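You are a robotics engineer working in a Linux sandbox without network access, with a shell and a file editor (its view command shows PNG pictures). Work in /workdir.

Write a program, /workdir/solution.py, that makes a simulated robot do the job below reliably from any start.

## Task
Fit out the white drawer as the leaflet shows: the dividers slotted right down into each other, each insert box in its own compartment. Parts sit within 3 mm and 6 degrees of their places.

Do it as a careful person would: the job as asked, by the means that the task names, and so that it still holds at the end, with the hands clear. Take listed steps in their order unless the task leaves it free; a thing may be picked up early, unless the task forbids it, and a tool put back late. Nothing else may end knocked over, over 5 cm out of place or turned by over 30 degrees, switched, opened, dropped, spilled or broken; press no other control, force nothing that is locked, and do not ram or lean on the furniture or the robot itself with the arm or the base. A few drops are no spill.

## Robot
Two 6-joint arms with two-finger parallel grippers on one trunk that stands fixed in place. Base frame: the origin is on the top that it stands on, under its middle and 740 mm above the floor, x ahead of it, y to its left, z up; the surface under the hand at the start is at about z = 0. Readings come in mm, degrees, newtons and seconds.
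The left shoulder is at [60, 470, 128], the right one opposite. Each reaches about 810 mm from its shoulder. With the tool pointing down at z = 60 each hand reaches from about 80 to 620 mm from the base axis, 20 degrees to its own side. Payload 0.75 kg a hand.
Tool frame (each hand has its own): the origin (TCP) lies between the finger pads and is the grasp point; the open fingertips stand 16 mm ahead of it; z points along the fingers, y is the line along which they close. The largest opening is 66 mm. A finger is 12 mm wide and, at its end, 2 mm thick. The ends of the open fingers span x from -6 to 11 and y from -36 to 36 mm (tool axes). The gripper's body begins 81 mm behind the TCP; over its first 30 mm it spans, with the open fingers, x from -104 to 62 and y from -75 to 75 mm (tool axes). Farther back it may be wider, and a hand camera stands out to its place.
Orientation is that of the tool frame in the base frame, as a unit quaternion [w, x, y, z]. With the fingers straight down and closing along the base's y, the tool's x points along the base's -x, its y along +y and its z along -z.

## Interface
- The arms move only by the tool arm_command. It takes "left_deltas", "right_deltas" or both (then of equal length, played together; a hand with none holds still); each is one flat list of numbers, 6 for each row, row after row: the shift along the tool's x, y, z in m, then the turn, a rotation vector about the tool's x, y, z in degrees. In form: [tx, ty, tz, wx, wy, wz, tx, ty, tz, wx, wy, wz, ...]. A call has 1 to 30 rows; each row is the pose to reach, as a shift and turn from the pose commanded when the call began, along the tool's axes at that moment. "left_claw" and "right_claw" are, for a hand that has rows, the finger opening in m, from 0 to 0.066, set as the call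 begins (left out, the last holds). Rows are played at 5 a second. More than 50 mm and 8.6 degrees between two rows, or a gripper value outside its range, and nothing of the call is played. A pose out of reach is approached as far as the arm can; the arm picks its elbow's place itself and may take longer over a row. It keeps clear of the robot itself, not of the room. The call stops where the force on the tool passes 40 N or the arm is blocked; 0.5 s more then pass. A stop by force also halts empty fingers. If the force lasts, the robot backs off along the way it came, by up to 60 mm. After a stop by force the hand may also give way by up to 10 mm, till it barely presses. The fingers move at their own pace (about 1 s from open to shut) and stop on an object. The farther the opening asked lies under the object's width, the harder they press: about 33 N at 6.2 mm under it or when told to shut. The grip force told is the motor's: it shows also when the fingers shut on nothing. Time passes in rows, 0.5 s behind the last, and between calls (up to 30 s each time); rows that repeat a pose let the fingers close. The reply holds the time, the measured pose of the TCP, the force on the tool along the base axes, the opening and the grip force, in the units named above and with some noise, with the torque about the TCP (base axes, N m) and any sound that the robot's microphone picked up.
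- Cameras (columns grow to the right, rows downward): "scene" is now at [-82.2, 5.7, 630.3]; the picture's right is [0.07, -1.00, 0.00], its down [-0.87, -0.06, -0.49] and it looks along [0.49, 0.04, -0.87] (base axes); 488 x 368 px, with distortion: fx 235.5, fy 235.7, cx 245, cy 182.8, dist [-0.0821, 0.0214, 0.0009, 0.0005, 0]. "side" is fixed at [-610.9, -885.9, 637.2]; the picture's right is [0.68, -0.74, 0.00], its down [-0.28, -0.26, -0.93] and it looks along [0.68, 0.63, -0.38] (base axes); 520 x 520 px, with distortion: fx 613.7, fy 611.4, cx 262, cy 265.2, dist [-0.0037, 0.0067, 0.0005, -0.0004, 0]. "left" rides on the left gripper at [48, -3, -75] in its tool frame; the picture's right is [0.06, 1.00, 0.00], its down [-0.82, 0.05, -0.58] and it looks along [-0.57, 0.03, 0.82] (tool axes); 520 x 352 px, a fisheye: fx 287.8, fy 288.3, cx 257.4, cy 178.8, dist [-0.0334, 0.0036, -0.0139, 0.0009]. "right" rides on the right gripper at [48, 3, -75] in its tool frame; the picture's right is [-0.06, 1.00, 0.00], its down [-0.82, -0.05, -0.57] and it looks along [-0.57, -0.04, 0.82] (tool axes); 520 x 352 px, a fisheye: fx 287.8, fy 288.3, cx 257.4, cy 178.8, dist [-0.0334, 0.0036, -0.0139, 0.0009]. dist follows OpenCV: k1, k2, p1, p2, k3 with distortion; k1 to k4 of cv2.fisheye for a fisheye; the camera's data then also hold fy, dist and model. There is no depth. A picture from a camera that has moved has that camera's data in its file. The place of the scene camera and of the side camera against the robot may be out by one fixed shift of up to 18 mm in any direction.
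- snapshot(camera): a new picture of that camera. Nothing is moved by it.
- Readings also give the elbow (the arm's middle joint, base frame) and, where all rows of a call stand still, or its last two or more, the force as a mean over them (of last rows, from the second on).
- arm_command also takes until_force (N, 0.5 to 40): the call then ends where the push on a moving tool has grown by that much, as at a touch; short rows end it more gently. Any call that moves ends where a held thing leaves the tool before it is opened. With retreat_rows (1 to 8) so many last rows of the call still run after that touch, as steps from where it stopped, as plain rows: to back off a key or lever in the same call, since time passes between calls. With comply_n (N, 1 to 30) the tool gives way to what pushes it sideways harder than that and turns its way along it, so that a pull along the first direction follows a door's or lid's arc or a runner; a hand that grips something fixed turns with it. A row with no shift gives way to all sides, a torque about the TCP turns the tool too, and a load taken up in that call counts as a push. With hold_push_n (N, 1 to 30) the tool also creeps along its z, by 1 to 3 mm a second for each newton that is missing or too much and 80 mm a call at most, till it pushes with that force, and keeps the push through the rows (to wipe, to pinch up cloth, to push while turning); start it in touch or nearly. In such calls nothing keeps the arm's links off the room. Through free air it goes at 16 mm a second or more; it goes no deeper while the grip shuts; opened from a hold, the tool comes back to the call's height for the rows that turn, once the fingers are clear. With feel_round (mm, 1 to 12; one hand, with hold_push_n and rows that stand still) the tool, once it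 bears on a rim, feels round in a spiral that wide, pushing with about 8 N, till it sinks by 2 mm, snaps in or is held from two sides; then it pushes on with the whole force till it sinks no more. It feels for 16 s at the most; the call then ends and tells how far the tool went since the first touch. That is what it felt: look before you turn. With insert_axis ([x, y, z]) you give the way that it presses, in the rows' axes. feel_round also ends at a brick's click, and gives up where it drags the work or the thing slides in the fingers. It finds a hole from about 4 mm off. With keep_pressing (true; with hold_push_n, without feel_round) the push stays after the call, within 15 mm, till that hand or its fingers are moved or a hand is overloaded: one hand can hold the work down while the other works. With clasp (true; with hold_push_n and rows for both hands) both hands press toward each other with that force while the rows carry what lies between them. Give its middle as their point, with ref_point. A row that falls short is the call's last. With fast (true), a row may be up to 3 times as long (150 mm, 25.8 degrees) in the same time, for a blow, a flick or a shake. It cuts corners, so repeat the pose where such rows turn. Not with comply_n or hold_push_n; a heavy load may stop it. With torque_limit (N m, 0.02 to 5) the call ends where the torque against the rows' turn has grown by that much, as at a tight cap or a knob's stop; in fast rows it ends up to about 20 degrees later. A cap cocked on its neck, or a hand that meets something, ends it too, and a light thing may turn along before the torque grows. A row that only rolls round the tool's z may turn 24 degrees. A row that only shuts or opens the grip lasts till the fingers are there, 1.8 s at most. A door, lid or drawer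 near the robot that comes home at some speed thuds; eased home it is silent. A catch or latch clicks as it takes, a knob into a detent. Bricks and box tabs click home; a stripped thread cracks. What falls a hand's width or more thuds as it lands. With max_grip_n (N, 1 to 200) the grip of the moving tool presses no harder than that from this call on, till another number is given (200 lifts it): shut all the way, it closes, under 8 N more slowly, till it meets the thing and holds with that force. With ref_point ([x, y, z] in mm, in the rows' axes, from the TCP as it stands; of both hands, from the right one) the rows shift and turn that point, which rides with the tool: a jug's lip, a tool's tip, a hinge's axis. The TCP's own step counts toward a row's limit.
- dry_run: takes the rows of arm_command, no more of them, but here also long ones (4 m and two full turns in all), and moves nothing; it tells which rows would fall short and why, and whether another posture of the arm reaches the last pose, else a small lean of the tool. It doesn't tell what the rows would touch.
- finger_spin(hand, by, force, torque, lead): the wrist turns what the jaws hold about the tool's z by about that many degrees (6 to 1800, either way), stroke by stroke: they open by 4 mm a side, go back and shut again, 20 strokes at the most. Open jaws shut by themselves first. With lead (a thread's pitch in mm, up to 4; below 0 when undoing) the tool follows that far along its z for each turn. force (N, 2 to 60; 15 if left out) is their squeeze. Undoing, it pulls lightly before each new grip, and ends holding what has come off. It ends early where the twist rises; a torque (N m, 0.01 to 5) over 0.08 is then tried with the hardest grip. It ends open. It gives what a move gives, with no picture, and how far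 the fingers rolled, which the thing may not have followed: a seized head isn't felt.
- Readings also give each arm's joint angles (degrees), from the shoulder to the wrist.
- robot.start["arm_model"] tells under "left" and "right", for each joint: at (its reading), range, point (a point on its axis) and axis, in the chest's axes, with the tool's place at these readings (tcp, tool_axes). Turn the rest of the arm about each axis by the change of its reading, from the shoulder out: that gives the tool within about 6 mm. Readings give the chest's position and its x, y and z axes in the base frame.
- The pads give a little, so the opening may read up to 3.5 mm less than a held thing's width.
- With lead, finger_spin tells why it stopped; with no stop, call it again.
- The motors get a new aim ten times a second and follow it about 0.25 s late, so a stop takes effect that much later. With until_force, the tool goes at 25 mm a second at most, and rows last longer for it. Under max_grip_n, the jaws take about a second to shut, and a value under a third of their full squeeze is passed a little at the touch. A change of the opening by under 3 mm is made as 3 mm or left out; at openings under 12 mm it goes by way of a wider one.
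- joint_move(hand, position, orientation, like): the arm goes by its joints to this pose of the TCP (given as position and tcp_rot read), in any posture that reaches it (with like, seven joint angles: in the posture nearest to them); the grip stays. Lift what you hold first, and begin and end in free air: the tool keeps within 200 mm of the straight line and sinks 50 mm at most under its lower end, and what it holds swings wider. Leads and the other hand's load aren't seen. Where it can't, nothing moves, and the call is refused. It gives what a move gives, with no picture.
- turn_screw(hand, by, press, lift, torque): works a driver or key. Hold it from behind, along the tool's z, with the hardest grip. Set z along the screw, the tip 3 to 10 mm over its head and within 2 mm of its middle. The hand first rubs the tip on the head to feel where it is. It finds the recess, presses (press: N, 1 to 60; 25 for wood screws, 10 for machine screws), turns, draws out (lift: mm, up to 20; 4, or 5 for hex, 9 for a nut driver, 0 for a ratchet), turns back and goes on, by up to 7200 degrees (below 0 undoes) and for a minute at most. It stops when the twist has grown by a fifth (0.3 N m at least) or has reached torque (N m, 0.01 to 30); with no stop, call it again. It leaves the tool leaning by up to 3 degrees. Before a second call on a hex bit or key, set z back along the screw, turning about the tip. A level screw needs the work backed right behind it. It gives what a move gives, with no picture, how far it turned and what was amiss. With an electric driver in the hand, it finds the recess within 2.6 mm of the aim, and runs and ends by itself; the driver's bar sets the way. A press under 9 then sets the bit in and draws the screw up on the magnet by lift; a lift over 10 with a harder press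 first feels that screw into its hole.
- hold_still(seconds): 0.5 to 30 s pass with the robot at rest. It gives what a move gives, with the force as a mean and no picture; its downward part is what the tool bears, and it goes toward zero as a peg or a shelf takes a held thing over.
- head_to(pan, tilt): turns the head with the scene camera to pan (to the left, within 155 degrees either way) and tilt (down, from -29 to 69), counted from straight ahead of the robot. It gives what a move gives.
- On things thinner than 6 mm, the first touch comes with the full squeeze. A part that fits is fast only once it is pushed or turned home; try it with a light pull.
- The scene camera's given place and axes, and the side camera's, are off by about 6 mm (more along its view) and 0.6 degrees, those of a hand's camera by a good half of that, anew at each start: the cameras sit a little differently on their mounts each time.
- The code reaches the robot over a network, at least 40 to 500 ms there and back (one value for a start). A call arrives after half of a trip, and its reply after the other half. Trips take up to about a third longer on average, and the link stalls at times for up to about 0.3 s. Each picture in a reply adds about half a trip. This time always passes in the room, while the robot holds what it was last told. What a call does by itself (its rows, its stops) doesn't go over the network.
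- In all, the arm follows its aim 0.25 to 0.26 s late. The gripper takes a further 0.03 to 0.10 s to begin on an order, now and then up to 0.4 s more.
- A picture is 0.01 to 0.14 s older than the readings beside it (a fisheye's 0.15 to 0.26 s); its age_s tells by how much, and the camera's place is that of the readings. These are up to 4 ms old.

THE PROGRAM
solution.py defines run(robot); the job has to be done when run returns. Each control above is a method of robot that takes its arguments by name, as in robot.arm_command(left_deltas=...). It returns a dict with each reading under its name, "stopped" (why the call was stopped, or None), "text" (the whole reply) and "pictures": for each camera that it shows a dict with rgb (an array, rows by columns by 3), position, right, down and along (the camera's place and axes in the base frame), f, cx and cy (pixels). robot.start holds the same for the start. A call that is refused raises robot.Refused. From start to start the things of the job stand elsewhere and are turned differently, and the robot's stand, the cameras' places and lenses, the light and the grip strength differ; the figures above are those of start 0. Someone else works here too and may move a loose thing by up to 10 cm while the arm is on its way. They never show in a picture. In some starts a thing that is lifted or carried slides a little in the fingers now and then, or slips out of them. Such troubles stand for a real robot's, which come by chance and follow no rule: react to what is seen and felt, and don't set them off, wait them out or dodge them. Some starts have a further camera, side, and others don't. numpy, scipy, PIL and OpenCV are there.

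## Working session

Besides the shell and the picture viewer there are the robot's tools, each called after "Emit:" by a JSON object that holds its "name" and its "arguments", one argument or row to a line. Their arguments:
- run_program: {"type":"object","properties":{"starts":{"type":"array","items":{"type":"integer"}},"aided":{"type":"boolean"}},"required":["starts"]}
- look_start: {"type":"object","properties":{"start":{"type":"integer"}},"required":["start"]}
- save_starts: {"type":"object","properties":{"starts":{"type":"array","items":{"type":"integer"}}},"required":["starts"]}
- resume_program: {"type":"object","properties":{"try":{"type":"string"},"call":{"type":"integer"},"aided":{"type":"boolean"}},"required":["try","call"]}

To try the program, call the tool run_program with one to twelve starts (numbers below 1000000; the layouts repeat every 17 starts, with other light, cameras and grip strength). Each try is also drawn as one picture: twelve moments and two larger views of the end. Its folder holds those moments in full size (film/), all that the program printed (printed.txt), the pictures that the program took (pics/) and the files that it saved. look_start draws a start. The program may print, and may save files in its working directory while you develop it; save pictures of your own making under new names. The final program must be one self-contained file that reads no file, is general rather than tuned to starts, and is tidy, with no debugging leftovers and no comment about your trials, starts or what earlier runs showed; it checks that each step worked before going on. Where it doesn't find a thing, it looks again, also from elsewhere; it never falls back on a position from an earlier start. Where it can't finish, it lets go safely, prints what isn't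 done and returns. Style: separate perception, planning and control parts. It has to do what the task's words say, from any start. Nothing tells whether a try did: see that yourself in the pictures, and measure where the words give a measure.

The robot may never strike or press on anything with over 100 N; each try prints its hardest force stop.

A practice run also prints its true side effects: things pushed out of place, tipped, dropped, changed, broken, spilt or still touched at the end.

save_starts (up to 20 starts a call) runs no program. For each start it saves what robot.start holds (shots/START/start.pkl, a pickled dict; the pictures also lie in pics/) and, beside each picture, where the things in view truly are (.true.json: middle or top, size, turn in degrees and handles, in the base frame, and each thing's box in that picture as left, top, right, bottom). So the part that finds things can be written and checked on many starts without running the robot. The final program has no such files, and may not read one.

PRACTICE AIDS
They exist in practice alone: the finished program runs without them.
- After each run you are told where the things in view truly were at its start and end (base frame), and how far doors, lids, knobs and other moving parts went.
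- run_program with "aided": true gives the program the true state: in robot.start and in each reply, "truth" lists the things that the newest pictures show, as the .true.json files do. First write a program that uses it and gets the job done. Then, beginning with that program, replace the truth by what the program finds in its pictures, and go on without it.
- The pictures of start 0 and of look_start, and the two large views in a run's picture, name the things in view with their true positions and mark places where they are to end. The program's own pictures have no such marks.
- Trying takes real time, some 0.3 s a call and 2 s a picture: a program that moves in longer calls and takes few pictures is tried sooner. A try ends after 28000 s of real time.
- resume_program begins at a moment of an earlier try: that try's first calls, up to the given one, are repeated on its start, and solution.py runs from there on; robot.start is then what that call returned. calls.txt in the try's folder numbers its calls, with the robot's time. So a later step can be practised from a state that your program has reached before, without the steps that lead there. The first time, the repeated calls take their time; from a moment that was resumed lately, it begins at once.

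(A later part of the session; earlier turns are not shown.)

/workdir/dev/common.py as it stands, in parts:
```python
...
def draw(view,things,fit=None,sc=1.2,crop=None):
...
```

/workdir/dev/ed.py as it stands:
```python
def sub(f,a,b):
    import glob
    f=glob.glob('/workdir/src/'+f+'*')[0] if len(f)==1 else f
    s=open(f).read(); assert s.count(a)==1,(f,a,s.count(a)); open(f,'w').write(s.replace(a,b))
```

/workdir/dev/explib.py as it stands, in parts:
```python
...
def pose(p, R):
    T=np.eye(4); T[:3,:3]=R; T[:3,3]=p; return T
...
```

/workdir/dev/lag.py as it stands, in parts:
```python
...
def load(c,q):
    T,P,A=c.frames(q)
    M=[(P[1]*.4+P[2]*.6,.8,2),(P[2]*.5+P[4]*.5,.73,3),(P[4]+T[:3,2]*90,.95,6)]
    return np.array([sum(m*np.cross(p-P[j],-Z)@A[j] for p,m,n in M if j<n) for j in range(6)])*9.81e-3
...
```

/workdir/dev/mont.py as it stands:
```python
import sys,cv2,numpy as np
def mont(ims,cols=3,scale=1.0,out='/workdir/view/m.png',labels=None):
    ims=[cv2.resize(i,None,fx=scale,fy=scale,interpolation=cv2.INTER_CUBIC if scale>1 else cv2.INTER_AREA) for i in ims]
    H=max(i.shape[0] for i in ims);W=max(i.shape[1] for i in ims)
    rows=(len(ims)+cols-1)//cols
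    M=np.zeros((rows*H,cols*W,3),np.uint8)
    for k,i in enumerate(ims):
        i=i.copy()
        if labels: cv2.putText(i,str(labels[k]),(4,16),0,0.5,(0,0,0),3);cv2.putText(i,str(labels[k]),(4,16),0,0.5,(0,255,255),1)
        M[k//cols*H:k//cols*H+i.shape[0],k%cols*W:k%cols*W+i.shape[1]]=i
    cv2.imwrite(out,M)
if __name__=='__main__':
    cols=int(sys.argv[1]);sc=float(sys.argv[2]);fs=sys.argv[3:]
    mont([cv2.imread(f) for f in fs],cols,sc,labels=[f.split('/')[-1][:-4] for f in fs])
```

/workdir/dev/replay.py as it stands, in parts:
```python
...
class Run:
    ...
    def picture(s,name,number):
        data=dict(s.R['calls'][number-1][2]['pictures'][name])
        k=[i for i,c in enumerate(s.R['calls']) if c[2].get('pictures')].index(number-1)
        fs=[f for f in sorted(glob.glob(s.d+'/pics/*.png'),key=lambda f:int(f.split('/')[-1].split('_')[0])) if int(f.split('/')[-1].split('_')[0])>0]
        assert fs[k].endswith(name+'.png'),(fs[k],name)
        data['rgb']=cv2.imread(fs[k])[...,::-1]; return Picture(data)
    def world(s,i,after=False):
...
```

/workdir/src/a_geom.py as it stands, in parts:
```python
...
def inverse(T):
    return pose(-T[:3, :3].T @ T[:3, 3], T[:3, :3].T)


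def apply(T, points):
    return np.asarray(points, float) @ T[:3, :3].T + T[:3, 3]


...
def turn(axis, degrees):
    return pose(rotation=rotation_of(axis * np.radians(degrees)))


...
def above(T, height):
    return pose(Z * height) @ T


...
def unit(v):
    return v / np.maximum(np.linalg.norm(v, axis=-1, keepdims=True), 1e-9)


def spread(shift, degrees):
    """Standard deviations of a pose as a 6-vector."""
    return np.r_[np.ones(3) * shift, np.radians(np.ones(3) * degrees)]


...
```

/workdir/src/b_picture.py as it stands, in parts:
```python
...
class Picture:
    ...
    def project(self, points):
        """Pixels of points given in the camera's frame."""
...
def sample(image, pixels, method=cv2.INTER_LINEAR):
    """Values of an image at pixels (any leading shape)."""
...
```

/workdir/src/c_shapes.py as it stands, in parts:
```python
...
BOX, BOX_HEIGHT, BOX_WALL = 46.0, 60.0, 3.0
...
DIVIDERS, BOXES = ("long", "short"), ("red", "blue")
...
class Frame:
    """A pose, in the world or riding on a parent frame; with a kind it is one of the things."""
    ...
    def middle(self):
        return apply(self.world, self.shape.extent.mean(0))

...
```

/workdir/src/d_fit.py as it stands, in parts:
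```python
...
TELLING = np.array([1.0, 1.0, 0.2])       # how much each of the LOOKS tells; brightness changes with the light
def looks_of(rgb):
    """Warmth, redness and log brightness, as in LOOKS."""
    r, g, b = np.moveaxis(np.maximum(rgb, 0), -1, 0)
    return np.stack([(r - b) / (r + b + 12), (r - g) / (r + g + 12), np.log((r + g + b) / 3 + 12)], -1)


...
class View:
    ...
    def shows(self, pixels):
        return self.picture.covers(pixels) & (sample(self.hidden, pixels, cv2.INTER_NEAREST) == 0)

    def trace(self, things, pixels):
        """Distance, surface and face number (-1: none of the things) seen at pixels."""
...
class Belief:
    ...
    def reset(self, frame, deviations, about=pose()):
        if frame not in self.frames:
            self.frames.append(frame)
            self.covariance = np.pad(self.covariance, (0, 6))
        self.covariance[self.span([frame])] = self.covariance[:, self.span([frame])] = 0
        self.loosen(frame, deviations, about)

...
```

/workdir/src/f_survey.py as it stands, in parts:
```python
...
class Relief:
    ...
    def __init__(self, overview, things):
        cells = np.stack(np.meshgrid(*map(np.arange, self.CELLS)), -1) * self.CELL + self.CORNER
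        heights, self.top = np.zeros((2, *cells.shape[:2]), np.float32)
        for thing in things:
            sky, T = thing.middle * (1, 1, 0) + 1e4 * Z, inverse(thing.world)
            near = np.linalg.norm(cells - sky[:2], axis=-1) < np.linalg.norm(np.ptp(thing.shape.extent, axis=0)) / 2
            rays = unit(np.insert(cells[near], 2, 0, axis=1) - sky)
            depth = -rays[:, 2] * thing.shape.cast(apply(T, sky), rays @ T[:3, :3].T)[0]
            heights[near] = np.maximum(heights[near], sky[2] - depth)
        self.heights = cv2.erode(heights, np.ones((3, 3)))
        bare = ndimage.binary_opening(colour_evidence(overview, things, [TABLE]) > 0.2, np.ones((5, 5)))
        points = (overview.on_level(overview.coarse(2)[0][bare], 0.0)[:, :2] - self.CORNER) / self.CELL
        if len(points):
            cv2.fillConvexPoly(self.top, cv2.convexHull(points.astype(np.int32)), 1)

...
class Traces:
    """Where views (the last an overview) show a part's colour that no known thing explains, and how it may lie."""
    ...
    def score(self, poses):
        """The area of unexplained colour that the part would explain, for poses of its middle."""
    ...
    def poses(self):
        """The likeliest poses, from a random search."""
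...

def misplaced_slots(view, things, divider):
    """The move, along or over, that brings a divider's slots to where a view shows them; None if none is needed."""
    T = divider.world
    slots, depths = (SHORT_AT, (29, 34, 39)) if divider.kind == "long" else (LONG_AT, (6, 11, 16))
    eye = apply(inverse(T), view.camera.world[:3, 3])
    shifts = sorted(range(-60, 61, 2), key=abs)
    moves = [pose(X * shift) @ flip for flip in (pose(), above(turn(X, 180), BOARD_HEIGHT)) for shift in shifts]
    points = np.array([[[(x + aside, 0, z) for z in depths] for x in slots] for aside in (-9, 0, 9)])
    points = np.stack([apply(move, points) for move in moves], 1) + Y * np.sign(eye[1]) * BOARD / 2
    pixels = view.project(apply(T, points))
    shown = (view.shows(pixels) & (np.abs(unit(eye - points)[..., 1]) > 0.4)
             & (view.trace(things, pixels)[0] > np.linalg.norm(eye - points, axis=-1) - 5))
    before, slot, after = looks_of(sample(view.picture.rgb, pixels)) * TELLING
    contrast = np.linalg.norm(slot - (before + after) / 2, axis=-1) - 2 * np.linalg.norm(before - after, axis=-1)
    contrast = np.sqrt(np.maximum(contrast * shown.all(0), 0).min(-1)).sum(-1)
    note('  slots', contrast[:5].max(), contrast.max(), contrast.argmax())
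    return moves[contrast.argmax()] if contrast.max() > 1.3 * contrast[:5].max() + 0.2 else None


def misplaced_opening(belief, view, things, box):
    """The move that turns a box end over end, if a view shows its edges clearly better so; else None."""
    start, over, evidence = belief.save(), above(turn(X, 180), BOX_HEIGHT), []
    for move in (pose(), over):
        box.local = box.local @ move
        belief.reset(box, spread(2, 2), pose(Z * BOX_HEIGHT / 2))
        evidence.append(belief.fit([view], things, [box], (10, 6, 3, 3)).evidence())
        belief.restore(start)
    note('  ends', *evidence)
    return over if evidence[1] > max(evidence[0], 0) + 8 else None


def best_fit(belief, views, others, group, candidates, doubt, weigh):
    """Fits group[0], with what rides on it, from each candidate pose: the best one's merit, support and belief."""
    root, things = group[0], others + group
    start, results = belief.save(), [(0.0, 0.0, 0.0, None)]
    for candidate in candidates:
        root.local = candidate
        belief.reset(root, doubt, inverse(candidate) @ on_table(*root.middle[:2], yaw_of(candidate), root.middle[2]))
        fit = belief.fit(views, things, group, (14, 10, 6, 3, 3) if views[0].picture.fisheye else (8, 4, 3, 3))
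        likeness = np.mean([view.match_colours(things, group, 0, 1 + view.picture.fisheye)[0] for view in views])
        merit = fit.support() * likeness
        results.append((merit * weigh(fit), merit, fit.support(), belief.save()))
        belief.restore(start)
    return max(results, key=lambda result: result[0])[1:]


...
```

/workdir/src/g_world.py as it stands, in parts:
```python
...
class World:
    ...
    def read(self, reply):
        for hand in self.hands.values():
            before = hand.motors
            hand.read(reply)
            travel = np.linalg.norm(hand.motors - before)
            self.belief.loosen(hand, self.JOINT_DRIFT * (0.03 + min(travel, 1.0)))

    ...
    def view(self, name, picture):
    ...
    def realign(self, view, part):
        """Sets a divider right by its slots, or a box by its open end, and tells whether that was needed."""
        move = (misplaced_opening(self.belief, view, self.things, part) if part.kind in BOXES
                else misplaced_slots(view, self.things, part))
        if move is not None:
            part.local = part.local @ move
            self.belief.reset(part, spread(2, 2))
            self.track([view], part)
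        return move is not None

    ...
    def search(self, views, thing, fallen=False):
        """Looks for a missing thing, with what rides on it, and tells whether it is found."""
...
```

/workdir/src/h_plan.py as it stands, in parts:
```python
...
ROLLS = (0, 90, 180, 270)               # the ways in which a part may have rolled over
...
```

Emit:
{"name": "run_program", "arguments": {
  "starts": [262,263,264,265,266,267],
  "aided": true
}}

```text
start 262: the program ran to its end; ended at 1106 s after 492 calls; force stops 0; side effects: none; picture: runs/026_start262/film.png
truly, at the start (base frame, mm): white drawer middle [280.0, -2.0, 31.0], turned -91.0 degrees; long divider middle [243.0, 298.0, 29.0], turned -70.0 degrees; long divider middle [300.0, 319.0, 29.0], turned -70.0 degrees; short divider middle [127.0, -241.0, 29.0], turned -117.0 degrees; short divider middle [172.0, -264.0, 29.0], turned -117.0 degrees; short divider middle [216.0, -287.0, 29.0], turned -117.0 degrees; red insert box middle [464.0, 280.0, 30.0], turned -163.0 degrees; red insert box middle [398.0, -216.0, 30.0], turned -79.0 degrees; blue insert box middle [442.0, -344.0, 30.0], turned 13.0 degrees; blue insert box middle [425.0, 98.0, 30.0], turned 176.0 degrees; wide slotted holder middle [172.0, -264.0, 11.0], turned -117.0 degrees; short slotted holder middle [272.0, 309.0, 11.0], turned -70.0 degrees; leaflet middle [601.0, 7.0, 133.0], turned -91.0 degrees
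truly, at the end (base frame, mm): white drawer middle [280.0, -2.0, 31.0], turned -91.0 degrees; long divider middle [243.0, 298.0, 29.0], turned -70.0 degrees; long divider middle [300.0, 319.0, 29.0], turned -70.0 degrees; short divider middle [127.0, -241.0, 29.0], turned -117.0 degrees; short divider middle [172.0, -264.0, 29.0], turned -117.0 degrees; short divider middle [216.0, -287.0, 29.0], turned -117.0 degrees; red insert box middle [341.0, -84.0, 39.0], turned -91.0 degrees; red insert box middle [235.0, 78.0, 39.0], turned 179.0 degrees; blue insert box middle [234.0, -29.0, 39.0], turned -1.0 degrees; blue insert box middle [288.0, 25.0, 39.0], turned 89.0 degrees; short slotted holder middle [272.0, 309.0, 11.0], turned -70.0 degrees; wide slotted holder middle [172.0, -264.0, 11.0], turned -117.0 degrees
Trouble: test drop
Trouble: test drop
Trouble: the red insert box lies otherwise than it seemed
Trouble: stopped in row 12 (right hand): the held thing left the tool; the commanded pose is now the measured one
Trouble: test drop
Trouble: test drop
Trouble: stopped in row 6 (right hand): the held thing left the tool; the commanded pose is now the measured one
The drawer is fitted out.

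start 263: the program ran to its end; ended at 700 s after 331 calls; force stops 0; side effects: none; picture: runs/026_start263/film.png
truly, at the start (base frame, mm): white drawer middle [278.0, 3.0, 31.0], turned -174.0 degrees; long divider middle [240.0, 306.0, 29.0], turned -84.0 degrees; long divider middle [300.0, 312.0, 29.0], turned -84.0 degrees; short divider middle [177.0, -294.0, 29.0], turned -84.0 degrees; short divider middle [227.0, -289.0, 29.0], turned -84.0 degrees; short divider middle [277.0, -285.0, 29.0], turned -84.0 degrees; red insert box middle [560.0, 280.0, 30.0], turned -52.0 degrees; red insert box middle [398.0, -171.0, 30.0], turned -104.0 degrees; blue insert box middle [413.0, -333.0, 30.0], turned -153.0 degrees; blue insert box middle [375.0, 245.0, 30.0], turned -128.0 degrees; wide slotted holder middle [227.0, -289.0, 11.0], turned -84.0 degrees; short slotted holder middle [270.0, 309.0, 11.0], turned -84.0 degrees; leaflet middle [602.0, -12.0, 133.0], turned -89.0 degrees
truly, at the end (base frame, mm): white drawer middle [278.0, 3.0, 31.0], turned -174.0 degrees; long divider middle [240.0, 306.0, 29.0], turned -84.0 degrees; long divider middle [300.0, 312.0, 29.0], turned -84.0 degrees; short divider middle [177.0, -294.0, 29.0], turned -84.0 degrees; short divider middle [227.0, -289.0, 29.0], turned -84.0 degrees; short divider middle [277.0, -285.0, 29.0], turned -84.0 degrees; red insert box middle [352.0, 57.0, 39.0], turned -85.0 degrees; red insert box middle [205.0, -66.0, 39.0], turned -84.0 degrees; blue insert box middle [306.0, -2.0, 39.0], turned -174.0 degrees; blue insert box middle [246.0, 46.0, 39.0], turned -174.0 degrees; short slotted holder middle [270.0, 309.0, 11.0], turned -84.0 degrees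; wide slotted holder middle [227.0, -289.0, 11.0], turned -84.0 degrees
Trouble: test drop
Trouble: test drop
Trouble: test drop
Trouble: test drop
The drawer is fitted out.

start 264: the program ran to its end; ended at 1278 s after 447 calls; force stops 0; side effects: none; picture: runs/026_start264/film.png
truly, at the start (base frame, mm): white drawer middle [293.0, 87.0, 31.0], turned -89.0 degrees; long divider middle [215.0, 356.0, 29.0], turned -110.0 degrees; long divider middle [271.0, 336.0, 29.0], turned -110.0 degrees; short divider middle [180.0, -231.0, 29.0], turned -64.0 degrees; short divider middle [225.0, -209.0, 29.0], turned -64.0 degrees; short divider middle [270.0, -187.0, 29.0], turned -64.0 degrees; red insert box middle [530.0, 378.0, 30.0], turned 3.0 degrees; red insert box middle [391.0, -143.0, 30.0], turned 63.0 degrees; blue insert box middle [470.0, -259.0, 30.0], turned -135.0 degrees; blue insert box middle [381.0, 289.0, 30.0], turned -82.0 degrees; wide slotted holder middle [225.0, -209.0, 11.0], turned -64.0 degrees; short slotted holder middle [243.0, 346.0, 11.0], turned -110.0 degrees; leaflet middle [599.0, 50.0, 133.0], turned -90.0 degrees
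truly, at the end (base frame, mm): white drawer middle [293.0, 87.0, 31.0], turned -89.0 degrees; long divider middle [215.0, 356.0, 29.0], turned -110.0 degrees; long divider middle [271.0, 336.0, 29.0], turned -110.0 degrees; short divider middle [180.0, -231.0, 29.0], turned -64.0 degrees; short divider middle [225.0, -209.0, 29.0], turned -64.0 degrees; short divider middle [270.0, -187.0, 29.0], turned -64.0 degrees; red insert box middle [247.0, 168.0, 39.0], turned 92.0 degrees; red insert box middle [357.0, 8.0, 39.0], turned 91.0 degrees; blue insert box middle [565.0, -178.0, 24.0], turned -102.0 degrees; blue insert box middle [359.0, 292.0, 22.0], turned 127.0 degrees; short slotted holder middle [243.0, 346.0, 11.0], turned -110.0 degrees; wide slotted holder middle [225.0, -209.0, 11.0], turned -64.0 degrees
Trouble: test drop
Trouble: test drop
Trouble: a red insert box could not be fitted from where it lay
Trouble: test drop
Trouble: test drop
Trouble: a blue insert box is not found
Trouble: a blue insert box is not found
Trouble: a blue insert box is not found
Trouble: a blue insert box is not found
Trouble: a blue insert box is not found
Trouble: a blue insert box is not found
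Not done: 2 x blue insert box

start 265: the program ran to its end; ended at 707 s after 346 calls; force stops 0; side effects: none; picture: runs/026_start265/film.png
truly, at the start (base frame, mm): white drawer middle [289.0, -54.0, 31.0], turned -89.0 degrees; long divider middle [174.0, 260.0, 29.0], turned -92.0 degrees; long divider middle [234.0, 258.0, 29.0], turned -92.0 degrees; short divider middle [131.0, -315.0, 29.0], turned -67.0 degrees; short divider middle [177.0, -296.0, 29.0], turned -67.0 degrees; short divider middle [223.0, -276.0, 29.0], turned -67.0 degrees; red insert box middle [317.0, 272.0, 30.0], turned -93.0 degrees; red insert box middle [349.0, -309.0, 30.0], turned -91.0 degrees; blue insert box middle [381.0, -441.0, 30.0], turned 36.0 degrees; blue insert box middle [328.0, 166.0, 30.0], turned 118.0 degrees; leaflet middle [521.0, -102.0, 133.0], turned -90.0 degrees; short slotted holder middle [204.0, 259.0, 11.0], turned -92.0 degrees; wide slotted holder middle [177.0, -296.0, 11.0], turned -67.0 degrees
truly, at the end (base frame, mm): white drawer middle [289.0, -54.0, 31.0], turned -89.0 degrees; long divider middle [174.0, 260.0, 29.0], turned -92.0 degrees; long divider middle [234.0, 258.0, 29.0], turned -92.0 degrees; short divider middle [131.0, -315.0, 29.0], turned -67.0 degrees; short divider middle [177.0, -296.0, 29.0], turned -67.0 degrees; short divider middle [223.0, -276.0, 29.0], turned -67.0 degrees; red insert box middle [242.0, 25.0, 39.0], turned 179.0 degrees; red insert box middle [351.0, -134.0, 39.0], turned 3.0 degrees; blue insert box middle [244.0, -82.0, 39.0], turned 1.0 degrees; blue insert box middle [142.0, 47.0, 22.0], turned 90.0 degrees; wide slotted holder middle [177.0, -296.0,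 11.0], turned -67.0 degrees; short slotted holder middle [204.0, 259.0, 11.0], turned -92.0 degrees; leaflet middle [521.0, -102.0, 133.0], turned -90.0 degrees
Trouble: test drop
Trouble: test drop
Trouble: test drop
Trouble: test drop
Trouble: the blue insert box lies otherwise than it seemed
Trouble: the blue insert box lies otherwise than it seemed
Trouble: the blue insert box lies otherwise than it seemed
Trouble: the blue insert box lies otherwise than it seemed
Trouble: the blue insert box lies otherwise than it seemed
Trouble: the blue insert box lies otherwise than it seemed
Trouble: the blue insert box lies otherwise than it seemed
Not done: 1 x blue insert box

start 266: the program ran to its end; ended at 1027 s after 489 calls; force stops 0; side effects: none; picture: runs/026_start266/film.png
truly, at the start (base frame, mm): white drawer middle [368.0, 46.0, 31.0], turned -93.0 degrees; long divider middle [176.0, 332.0, 29.0], turned -106.0 degrees; long divider middle [233.0, 316.0, 29.0], turned -106.0 degrees; short divider middle [203.0, -201.0, 29.0], turned -84.0 degrees; short divider middle [252.0, -196.0, 29.0], turned -84.0 degrees; short divider middle [302.0, -191.0, 29.0], turned -84.0 degrees; red insert box middle [446.0, 369.0, 30.0], turned -51.0 degrees; red insert box middle [428.0, -144.0, 30.0], turned -111.0 degrees; blue insert box middle [500.0, -247.0, 30.0], turned -47.0 degrees; blue insert box middle [409.0, 295.0, 30.0], turned -87.0 degrees; wide slotted holder middle [252.0, -196.0, 11.0], turned -84.0 degrees; short slotted holder middle [204.0, 324.0, 11.0], turned -106.0 degrees; leaflet middle [599.0, 50.0, 133.0], turned -90.0 degrees
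truly, at the end (base frame, mm): white drawer middle [368.0, 46.0, 31.0], turned -93.0 degrees; long divider middle [176.0, 332.0, 29.0], turned -106.0 degrees; long divider middle [233.0, 316.0, 29.0], turned -106.0 degrees; short divider middle [203.0, -201.0, 29.0], turned -84.0 degrees; short divider middle [252.0, -196.0, 29.0], turned -84.0 degrees; short divider middle [302.0, -191.0, 29.0], turned -84.0 degrees; red insert box middle [426.0, -37.0, 39.0], turned -3.0 degrees; red insert box middle [325.0, 128.0, 39.0], turned 86.0 degrees; blue insert box middle [321.0, 22.0, 39.0], turned -92.0 degrees; blue insert box middle [378.0, 74.0, 39.0], turned 86.0 degrees; short slotted holder middle [204.0, 324.0, 11.0], turned -106.0 degrees; wide slotted holder middle [252.0, -196.0, 11.0], turned -84.0 degrees
Trouble: test drop
Trouble: the red insert box is not seen where it should be
Trouble: test drop
Trouble: the red insert box lies otherwise than it seemed
Trouble: the red insert box lies otherwise than it seemed
Trouble: the red insert box lies otherwise than it seemed
Trouble: test drop
Trouble: test drop
Trouble: a blue insert box is not found
Trouble: a blue insert box is not found
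The drawer is fitted out.

start 267: the program ran to its end; ended at 739 s after 328 calls; force stops 0; side effects: none; picture: runs/026_start267/film.png
truly, at the start (base frame, mm): white drawer middle [292.0, 22.0, 31.0], turned 93.0 degrees; long divider middle [225.0, 291.0, 29.0], turned -69.0 degrees; long divider middle [281.0, 312.0, 29.0], turned -69.0 degrees; short divider middle [181.0, -282.0, 29.0], turned -102.0 degrees; short divider middle [230.0, -292.0, 29.0], turned -102.0 degrees; short divider middle [279.0, -302.0, 29.0], turned -102.0 degrees; red insert box middle [393.0, 329.0, 30.0], turned 108.0 degrees; red insert box middle [355.0, -223.0, 30.0], turned 26.0 degrees; blue insert box middle [488.0, -337.0, 30.0], turned -87.0 degrees; blue insert box middle [407.0, 200.0, 30.0], turned -64.0 degrees; wide slotted holder middle [230.0, -292.0, 11.0], turned -102.0 degrees; short slotted holder middle [253.0, 302.0, 11.0], turned -69.0 degrees; leaflet middle [556.0, -8.0, 133.0], turned -91.0 degrees
truly, at the end (base frame, mm): white drawer middle [212.0, 8.0, 31.0], turned 90.0 degrees; long divider middle [225.0, 291.0, 29.0], turned -69.0 degrees; long divider middle [281.0, 312.0, 29.0], turned -69.0 degrees; short divider middle [181.0, -282.0, 29.0], turned -102.0 degrees; short divider middle [230.0, -292.0, 29.0], turned -102.0 degrees; short divider middle [279.0, -302.0, 29.0], turned -102.0 degrees; red insert box middle [151.0, 90.0, 39.0], turned -1.0 degrees; red insert box middle [255.0, -73.0, 39.0], turned -1.0 degrees; blue insert box middle [205.0, -18.0, 39.0], turned 89.0 degrees; blue insert box middle [258.0, 36.0, 39.0], turned 0.0 degrees; short slotted holder middle [253.0, 302.0, 11.0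], turned -69.0 degrees; wide slotted holder middle [230.0, -292.0, 11.0], turned -102.0 degrees
Trouble: the drawer is not seen where it should be
Trouble: test drop
Trouble: test drop
Trouble: test drop
Trouble: test drop
The drawer is fitted out.
```

```bash
cd /workdir && for s in 262 263 264 265 266 267; do echo "## $s"; grep -E 'ends|TROUBLE|! found|=== ' runs/026_start$s/log.txt | sed -E 's/\[([0-9]+) [0-9]+s\] */\1 /; s/=== (FIT|HANDOVER|REST) (\w+) (\w+).*/\1 \2 \3/; s/TROUBLE (.{0,32}).*/T:\1/' | awk '{ if ($2=="ends") printf " (%d %d)", $3,$4; else printf "\n%s", $0 } END {print ""}' | grep -v 'test drop$' | cut -c1-200 | head -34; done
```

```text
## 262
 (14 18)
21 ! found blue [422.1 106.1  31.2] 87.66 2.52
27 FIT red right
41 T:test drop (26 27)
49 ! found red [ 411.  -285.8   24. ] 6.63 88.74
54 FIT red left
66 T:test drop (27 26)
73 ! found red [446.4 288.8  24.1] 96.08 91.74
79 HANDOVER red left (27 35) (33 40) (37 45)
85 T:the red insert box lies otherwis
96 HANDOVER red right (33 27) (28 32) (32 36) (28 29)
109 T:stopped in row 12 (right hand):  (29 22)
117 ! found red [317.8   2.2  30.8] 162.11 89.57
123 HANDOVER red right (23 28) (35 30) (39 33) (40 27) (34 20) (34 22)
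138 FIT red left (18 23) (24 27) (28 29) (29 30) (28 30) (32 33) (35 35) (35 35)
195 HANDOVER red left (30 33) (35 36) (41 34) (41 33) (36 27) (35 32)
210 FIT red right (17 13) (24 20) (25 22) (27 24) (34 31) (34 28)
289 FIT blue right
301 T:test drop (30 27)
312 ! found blue [ 439.  -269.7   30.2] 121.44 0.52
317 FIT blue right
358 FIT blue left
371 T:test drop (8 7)
379 ! found blue [442.5  78.8  30.7] 70.21 1.31
385 FIT blue right
395 T:stopped in row 6 (right hand): t (14 20)
402 ! found blue [244.9 -37.8  37.7] 77.05 0.45
407 FIT blue right
445 FIT blue left
## 263

24 FIT red right
36 T:test drop (27 27)
44 ! found red [ 329.6 -131.6   30.8] -8.08 1.52
49 FIT red right
103 FIT red left
116 T:test drop (26 22)
124 ! found red [521.8 342.6  30.4] 136.53 0.76
130 FIT red left
189 FIT blue left
201 T:test drop (30 28)
209 ! found blue [348.5 163.1  30.7] 96.27 1.36
215 FIT blue left
249 FIT blue right
261 T:test drop (17 5)
269 ! found blue [ 529.8 -356.4   23.7] 78.23 88.93
274 HANDOVER blue right (23 5) (35 -5) (39 -6) (36 0) (17 1)
288 FIT blue left (20 19) (24 23) (21 26) (26 23) (15 13) (16 14)
## 264

24 FIT red left
36 T:test drop (29 23)
43 ! found red [627.4 442.6  29. ] 131.45 90.18
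49 FIT red right
61 T:test drop (29 25)
69 ! found red [ 444.7 -107.4   31.1] 50.83 1.98
74 FIT red right (33 27) (38 29) (43 30) (43 38) (40 19)
142 REST red left
149 T:a red insert box could not be fi (20 21)
157 ! found red [150.5 -47.9  23.6] 91.78 90.95
163 HANDOVER red right (30 29) (36 33) (42 33) (39 29) (35 42)
176 FIT red left (17 17) (16 20) (24 25) (23 22) (35 34) (35 33)
213 FIT blue left
225 T:test drop (20 17)
236 ! found blue [353.9 292.4  23.8] 36.81 89.12
242 FIT blue right
289 T:a blue insert box is not found
320 T:a blue insert box is not found
351 T:a blue insert box is not found
382 T:a blue insert box is not found
413 T:a blue insert box is not found
444 T:a blue insert box is not found
## 265

24 FIT red right
36 T:test drop (27 29)
44 ! found red [ 388.6 -316.5   30.8] 75.10 1.61
49 FIT red right
83 FIT red left
95 T:test drop (31 19)
103 ! found red [327.9 341.7  23.9] 5.84 89.37
109 FIT red left (26 27) (24 31) (31 32) (30 26) (27 23) (28 23)
165 FIT blue right
177 T:test drop (27 29)
186 ! found blue [ 416.7 -437.7   30.8] 79.98 1.40
191 FIT blue right
228 FIT blue left
240 T:test drop (26 21)
248 ! found blue [290.6 118.8  24.5] 89.47 92.66
254 HANDOVER blue left (24 28) (23 29) (18 10) (24 17) (23 24)
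266 FIT blue right (6 19)
268 T:the blue insert box lies otherwi
278 HANDOVER blue left (37 29) (17 28)
281 T:the blue insert box lies otherwi
290 HANDOVER blue left (24 36)
291 T:the blue insert box lies otherwi
301 HANDOVER blue left (37 24) (16 24)
304 T:the blue insert box lies otherwi
313 HANDOVER blue left (26 37)
314 T:the blue insert box lies otherwi
324 HANDOVER blue left (35 25) (12 23)
327 T:the blue insert box lies otherwi
336 HANDOVER blue left (23 36)
337 T:the blue insert box lies otherwi
340 REST blue left
## 266

24 FIT red left
36 T:test drop (30 26)
43 ! found red [394.3 470.8  24.6] 71.91 92.99
49 FIT red right
54 T:the red insert box is not seen w (27 27)
61 ! found red [ 416.7 -207.9   31.1] 70.32 1.90
66 FIT red right
78 T:test drop (31 17)
86 ! found red [ 378.7 -112.8   23.6] -177.25 89.65
91 HANDOVER red right (29 32) (35 28) (41 30) (36 16) (34 24)
104 FIT red left (17 18) (24 26) (26 31) (31 34) (33 34) (33 34)
156 HANDOVER red left (29 35) (34 40) (38 46)
162 T:the red insert box lies otherwis
177 FIT red left (24 18) (23 32)
182 T:the red insert box lies otherwis
193 HANDOVER red left (33 30) (36 36) (37 41) (25 39)
204 T:the red insert box lies otherwis
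214 HANDOVER red left (35 29) (34 17)
218 FIT red right (21 20) (27 28) (32 32) (31 31) (34 31) (34 31)
281 FIT blue left
293 T:test drop (21 22)
301 ! found blue [412.5 309.1  24.9] -135.20 88.77
307 FIT blue right
352 T:a blue insert box is not found
383 T:a blue insert box is not found (30 27)
391 ! found blue [ 602.7 -218.1   30.4] 146.68 1.03
396 FIT blue right
436 FIT blue left (0 1) (30 30) (33 33) (33 34) (31 32) (32 29) (22 24) (23 24)
## 267

24 T:the drawer is not seen where it 
33 FIT red left
47 T:test drop (27 26)
54 ! found red [356.8 378.5  24.3] -126.93 89.22
60 FIT red right
72 T:test drop (29 26)
80 ! found red [ 402.1 -231.5   31.1] 97.38 2.19
85 FIT red right
135 HANDOVER red left (34 26) (40 32) (44 37) (41 34) (40 28)
149 FIT red right (24 24) (29 28) (32 31) (31 31) (33 31) (33 33) (34 34)
191 FIT blue right
204 T:test drop (27 13)
215 ! found blue [ 470.2 -292.8   30.3] 135.45 0.82
220 FIT blue left
232 T:test drop (23 24)
239 ! found blue [434.5 169.   30.7] 64.64 1.17
245 FIT blue right
283 FIT blue left
```

```bash
cd /workdir && ls runs/026_start262/pics | wc -l && cat > dev/ends.py <<'E'
exec(open('/workdir/dev/replay.py').read())
def note(*a): pass
note_fit=note
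out=[]
for d in sys.argv[1:]:
    R=Run(d); L=open(d+'/log.txt').read().split('\n'); idx=[]
    import re
    for a,b in zip(L,L[1:]):
        m=re.search(r'\] (LOOK|HARDLY) (\d+) (red|blue)',a)
        if m and 'ends' in b: idx.append(int(m.group(2)))
    for i in idx:
        W,views,f=R.world(i,after=True); v=views[0]; T=f.world; eye=apply(inverse(T),v.camera.world[:3,3])
        for z,s in ((0,-1),(60,1)):
            c=s*unit(eye-(0,0,z))[2]
            if c>0.1:
                g=np.arange(-30,30,0.5)+.25; P=np.stack([*np.meshgrid(g,g),np.full((120,120),z)],-1); px=v.project(apply(T,P))
                im=sample(v.picture.rgb,px); sh=v.shows(px)&(v.trace(W.things,px)[0]>np.linalg.norm(eye-P,axis=-1)-5)
                out.append(dict(run=d[-3:],i=i,z=z,cos=c,im=im,sh=sh,eye=eye,kind=f.kind))
pickle.dump(out,open('/tmp/ends.pkl','wb')); print(len(out))
E
python dev/ends.py runs/026_start26* && python - <<'E'
import pickle,sys,numpy as np,cv2
sys.path.insert(0,'dev'); from mont import mont
o=pickle.load(open('/tmp/ends.pkl','rb'))
o=[e for e in o if e['sh'][20:100,20:100].mean()>.5]; print(len(o))
ims=[]
for e in o:
    im=np.clip(e['im']*1.5,0,255)[...,::-1].astype(np.uint8).copy(); im[~e['sh']&(np.indices((120,120)).sum(0)%6==0)]=(0,255,255); ims.append(cv2.resize(im,(96,96)))
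mont(ims,15,1.0,labels=['%d %s%.1f'%(k,'co'[e['z']>0],e['cos']) for k,e in enumerate(o)])
E
```

```text
442
116
116
```

View /workdir/view/m.png

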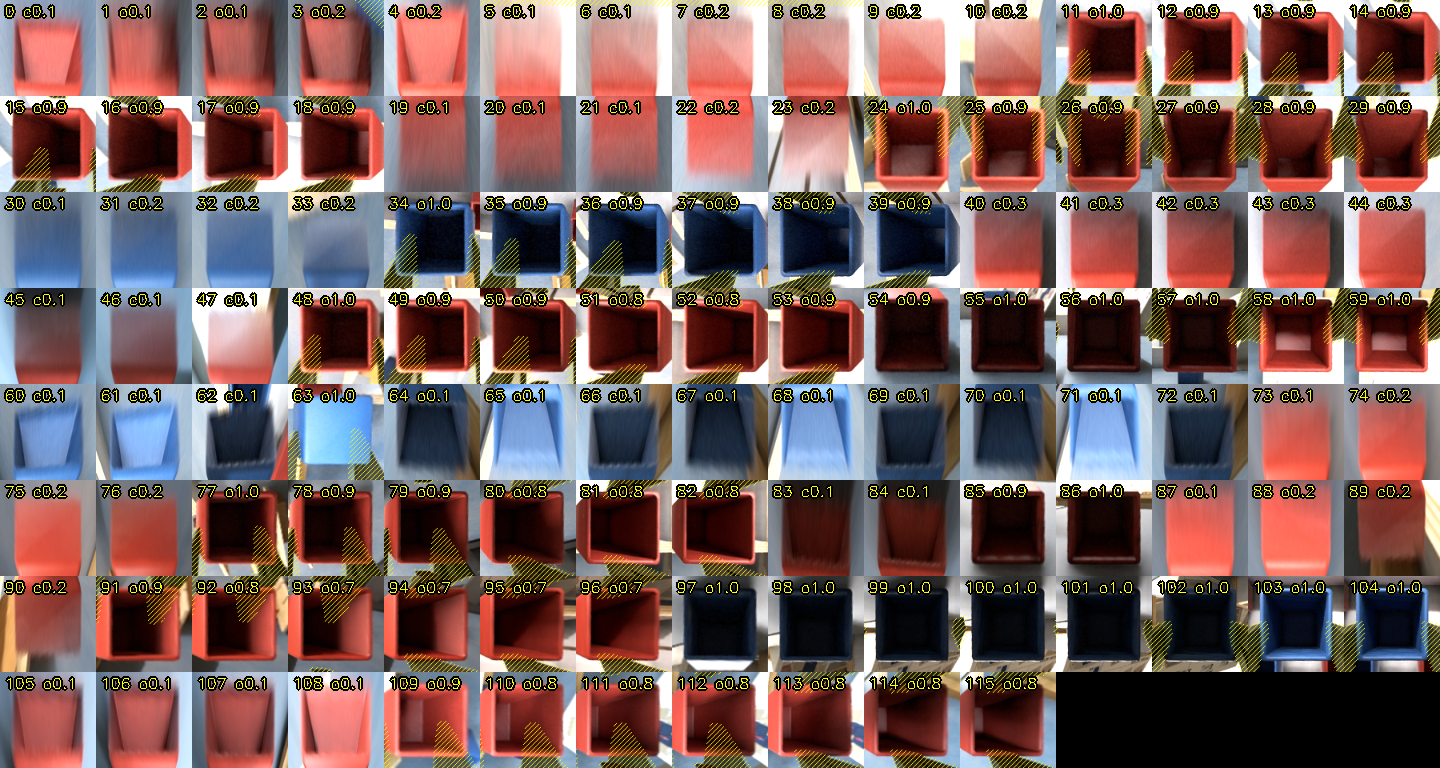

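```bash
cd /workdir && cat > dev/ends2.py <<'E'
exec(open('/workdir/dev/common.py').read())
o=pickle.load(open('/tmp/ends.pkl','rb')); o=[e for e in o if e['sh'][20:100,20:100].mean()>.5]
def contrast(im,sh,rims=(20,21.5),inner=(13,16)):
    ring=np.array([apply(turn(Z,a),(1,t,0))[:2] for a in ROLLS for t in np.linspace(-.6,.6,5)])
    px=(ring*np.array([*rims,*inner])[:,None,None]+30)*2-.5
    b=looks_of(sample(np.float32(im),px))[...,2]; ok=sample(sh.astype(np.uint8),px,cv2.INTER_NEAREST).all(0)
    c=(b[:len(rims)].max(0)-b[len(rims):].mean(0))[ok]; return np.quantile(c,[.25,.5,.75]),ok.sum()
print(' '.join('%d:%s'%(k,contrast(e['im'],e['sh'])[0][1].round(2)) for k,e in enumerate(o) if e['cos']>.25))
E
python dev/ends2.py; ls runs/026_start264/pics | sed -n '250,256p'; grep -E 'search|SEARCH|TROUBLE' runs/026_start264/log.txt | sed -n '/^\[2[5-9]/p' | cut -c1-110
```

```text
11:1.52 12:1.13 13:1.17 14:1.13 15:1.19 16:1.07 17:1.14 18:1.24 24:1.07 25:1.1 26:1.3 27:1.18 28:0.69 29:0.81 34:1.58 35:1.53 36:1.23 37:0.92 38:1.26 39:1.38 40:0.13 41:0.13 42:0.11 43:0.12 44:0.41 48:1.59 49:1.62 50:1.52 51:1.16 52:1.58 53:1.66 54:0.73 55:0.72 56:0.76 57:0.9 58:0.86 59:0.79 63:-0.2 77:1.52 78:1.46 79:1.24 80:0.83 81:1.52 82:1.53 85:0.78 86:0.75 91:1.45 92:1.27 93:1.21 94:0.21 95:0.66 96:0.7 97:0.84 98:0.8 99:0.75 100:0.76 101:0.76 102:0.9 103:1.74 104:1.69 109:0.59 110:0.62 111:0.64 112:0.68 113:0.64 114:0.69 115:0.7
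345_right.png
347_right.json
347_right.png
351_left.json
351_left.png
354_right.json
354_right.png
[256 615s] TROUBLE test drop
[264 640s] SEARCH 82 False
[266 646s] SEARCH 84 False
[268 652s] search blue 0.00 0.00 117.62
[268 652s] SEARCH 86 False
[270 662s] search blue 0.00 0.00 101.75
[270 662s] SEARCH 88 False
[272 672s] SEARCH 90 False
[275 685s] SEARCH 92 False
[278 695s] SEARCH 94 False
[281 705s] SEARCH 96 False
[284 715s] search blue 0.00 0.00 199.34
[284 715s] SEARCH 98 False
[289 734s] TROUBLE a blue insert box is not found
[295 750s] search blue 0.00 0.00 110.36
[295 750s] SEARCH 103 False
[297 758s] search blue 0.00 0.00 425.97
[297 758s] SEARCH 106 False
[299 765s] SEARCH 108 False
```

```bash
cd /workdir && python - <<'E'
exec(open('dev/ed.py').read())
s=open('src/f_survey.py').read()
a=s.index('def misplaced_opening'); b=s.index('def best_fit(')
s=s[:a]+'''def misplaced_opening(view, things, box):
    """The same for a box and its open end, which shows as a rim round a darker inside."""
    eye = apply(inverse(box.world), view.camera.world[:3, 3])
    end = BOX_HEIGHT * (eye[2] > 0)
    ring = np.array([apply(turn(Z, yaw), (1, y, 0)) for yaw in range(0, 360, 90) for y in np.linspace(-0.6, 0.6, 5)])
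    points = np.multiply.outer((13, 16, 20, 21.5), ring) + Z * end
    looks, shown = looks_at(view, things, box, points, Z)
    rim = (looks[2:, :, 2].max(0) - looks[:2, :, 2].mean(0))[shown.all(0)]
    note('  ends', end, len(rim), np.quantile(rim, 0.7) if len(rim) else 0)
    if len(rim) > 8 and (np.quantile(rim, 0.7) < 0.25 if end else np.median(rim) > 0.45):
        return above(turn(X, 180), BOX_HEIGHT)
    return None


'''+s[b:]
open('src/f_survey.py','w').write(s)
sub('f','''def misplaced_slots(view, things, divider):''','''def looks_at(view, things, part, points, normal):
    """The looks of points on a face of a part, and whether a view shows each of them squarely enough."""
    sights = apply(inverse(part.world), view.camera.world[:3, 3]) - points
    pixels = view.project(apply(part.world, points))
    hidden = view.trace(things, pixels)[0] < np.linalg.norm(sights, axis=-1) - 5
    shown = view.shows(pixels) & ~hidden & (np.abs(unit(sights) @ normal) > 0.4)
    return looks_of(sample(view.picture.rgb, pixels)), shown


def misplaced_slots(view, things, divider):''')
sub('f','''    T = divider.world
    slots, depths''','''    slots, depths''')
sub('f','''    eye = apply(inverse(T), view.camera.world[:3, 3])
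    shifts''','''    eye = apply(inverse(divider.world), view.camera.world[:3, 3])
    shifts''')
sub('f','''    pixels = view.project(apply(T, points))
    shown = (view.shows(pixels) & (np.abs(unit(eye - points)[..., 1]) > 0.4)
             & (view.trace(things, pixels)[0] > np.linalg.norm(eye - points, axis=-1) - 5))
    before, slot, after = looks_of(sample(view.picture.rgb, pixels)) * TELLING
''','''    looks, shown = looks_at(view, things, divider, points, Y)
    before, slot, after = looks * TELLING
''')
sub('g','''        move = (misplaced_opening(self.belief, view, self.things, part) if part.kind in BOXES
                else misplaced_slots(view, self.things, part))
''','''        move = (misplaced_opening if part.kind in BOXES else misplaced_slots)(view, self.things, part)
''')
E
cat > /tmp/v.py <<'E'
exec(open('/workdir/dev/replay.py').read())
def note(*a): print(*a)
R=Run('runs/026_start264'); ims=[];lab=[]
for i in (82,86,98,106):
    r=R.rec[i]
    for n,k in r['pics'][:1 if i!=82 else 2]: ims.append(np.uint8(R.picture(n,k).rgb[...,::-1])); lab.append('%d %s'%(i,n))
r=R.rec[92]; n,k=r['pics'][0]; ims.append(np.uint8(R.picture(n,k).rgb[...,::-1])); lab.append('92')
mont(ims,3,0.9,labels=lab)
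E
python /tmp/v.py
```

```text
(no output)
```

View /workdir/view/m.png

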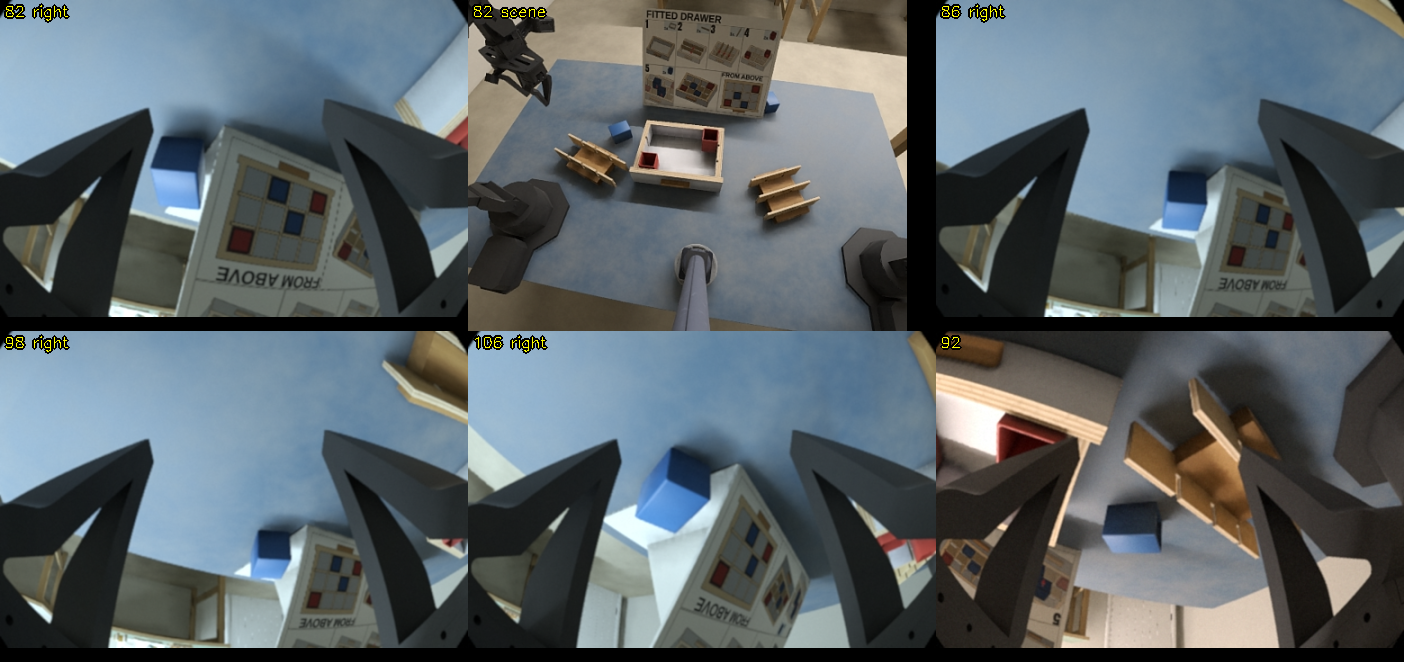

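```bash
cd /workdir && cat > /tmp/v.py <<'E'
exec(open('/workdir/dev/replay.py').read())
def note(*a): print(*a)
R=Run('runs/026_start264'); ims=[];lab=[]
for i in (82,106):
    W,views,_=R.world(i); r=R.rec[i]
    for v,m in zip(views,r['masks']): v.hidden=np.unpackbits(m)[:v.hidden.size].reshape(v.hidden.shape)
    t=Traces(views,W.things,'blue'); P=t.poses(); print([ (apply(p,(0,0,30)).round(),round(s)) for p,s in zip(P,t.score(P@inverse(t.centring)))][::5])
    for v,e,dp in t.maps:
        ims.append(cv2.resize(cv2.applyColorMap(np.uint8((e+1)*127),cv2.COLORMAP_JET),None,fx=2,fy=2)); 
    ims.append(draw(views[0],W.things+[Frame(P[0],kind='blue')],sc=1))
    print([ (x.kind,x.middle.round()) for x in W.things if x.kind in('leaflet','blue','drawer')])
mont(ims,3,0.9)
E
python /tmp/v.py
```

```text
[(array([ 582., -173.,  194.]), 0), (array([ 568., -169.,  175.]), 0), (array([ 576., -173.,  191.]), 0), (array([ 568., -177.,  169.]), 0)]
[('drawer', array([289.,  86.,  31.])), ('leaflet', array([579.,  54., 131.])), ('blue', array([354., 293.,  21.]))]
[(array([ 536., -180.,   35.]), 426), (array([ 536., -180.,   35.]), -118), (array([ 546., -193.,   37.]), -493), (array([ 572., -139.,  186.]), 0), (array([ 603., -125.,  249.]), 0)]
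[('drawer', array([289.,  86.,  31.])), ('leaflet', array([579.,  54., 131.])), ('blue', array([354., 293.,  22.]))]
```

View /workdir/view/m.png

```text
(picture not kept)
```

```bash
cd /workdir && python - <<'E'
exec(open('dev/ed.py').read())
sub('f','''        for thing in things:
            sky, T''','''        for thing in (thing for thing in things if thing.kind != "leaflet"):        # nothing stays lying on that
            sky, T''')
E
cat > /tmp/v.py <<'E'
exec(open('/workdir/dev/replay.py').read())
def note(*a): print('   ',*a)
note_fit=lambda *a:None
for d in sys.argv[1:]:
  R=Run(d); n=0
  for i,r in enumerate(R.rec):
    if r.get('search')=='blue' and r['found'] is None and n<9:
        n+=1; W,views,_=R.world(i)
        for v,m in zip(views,r['masks']): v.hidden=np.unpackbits(m)[:v.hidden.size].reshape(v.hidden.shape)
        b=Frame(pose(),kind='blue'); W.belief.reset(b,spread(1,1)); W.missing=[b]
        print(d,i,W.search(views,b,True))
E
python /tmp/v.py runs/026_start264 runs/026_start266
```

```text
    search blue 0.0 0.0 103.24221384881632
runs/026_start264 82 False
    search blue 0.0 0.0 210.93753277537547
runs/026_start264 84 False
    search blue 0.0 0.0 233.66223142873525
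runs/026_start264 86 False
    search blue 0.0 0.0 165.6654280538682
runs/026_start264 88 False
runs/026_start264 90 False
runs/026_start264 92 False
    search blue 0.43351594209330874 0.7195185436074815 209.3619973064168
      ends 0.0 20 0.8559186
    ! found blue [ 591.36 -166.88    4.96] 112.69209258150333 79.07708293399489
runs/026_start264 94 True
runs/026_start264 96 False
    search blue 0.5358053587380365 0.8664817040985289 394.80540444306024
      ends 0.0 20 0.9414874
    ! found blue [ 562.64 -178.3    24.36] 116.48705851648906 94.14641620103724
runs/026_start264 98 True
runs/026_start266 102 False
runs/026_start266 104 False
runs/026_start266 106 False
runs/026_start266 108 False
runs/026_start266 110 False
runs/026_start266 112 False
runs/026_start266 114 False
runs/026_start266 116 False
runs/026_start266 118 False
```

```bash
cd /workdir && cat > /tmp/v.py <<'E'
exec(open('/workdir/dev/replay.py').read())
def note(*a): print(*a)
R=Run('runs/026_start266'); ims=[];lab=[]
for i in (102,106):
    W,views,_=R.world(i); r=R.rec[i]
    for v,m in zip(views,r['masks']): v.hidden=np.unpackbits(m)[:v.hidden.size].reshape(v.hidden.shape)
    t=Traces(views,W.things,'blue'); P=t.poses(); print([ (apply(p,(0,0,30)).round(),round(s)) for p,s in zip(P,t.score(P@inverse(t.centring)))][::5])
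    for v,e,dp in (t.maps if i==102 else t.maps[:1]):
        ims.append(np.uint8(v.picture.rgb[...,::-1])); ims.append(cv2.resize(cv2.applyColorMap(np.uint8((e+1)*127),cv2.COLORMAP_JET),None,fx=2,fy=2)); 
mont(ims,3,0.9)
E
python /tmp/v.py
```

```text
[(array([ 594., -216.,   37.]), -185), (array([ 602., -219.,   33.]), -253), (array([ 607., -220.,   36.]), -257), (array([ 607., -220.,   36.]), -734), (array([ 593., -220.,   37.]), -819)]
[(array([ 596., -217.,   37.]), -242), (array([ 602., -217.,   35.]), -280), (array([ 602., -217.,   35.]), -818), (array([ 594., -222.,   37.]), -848), (array([ 609., -216.,   37.]), -735)]
```

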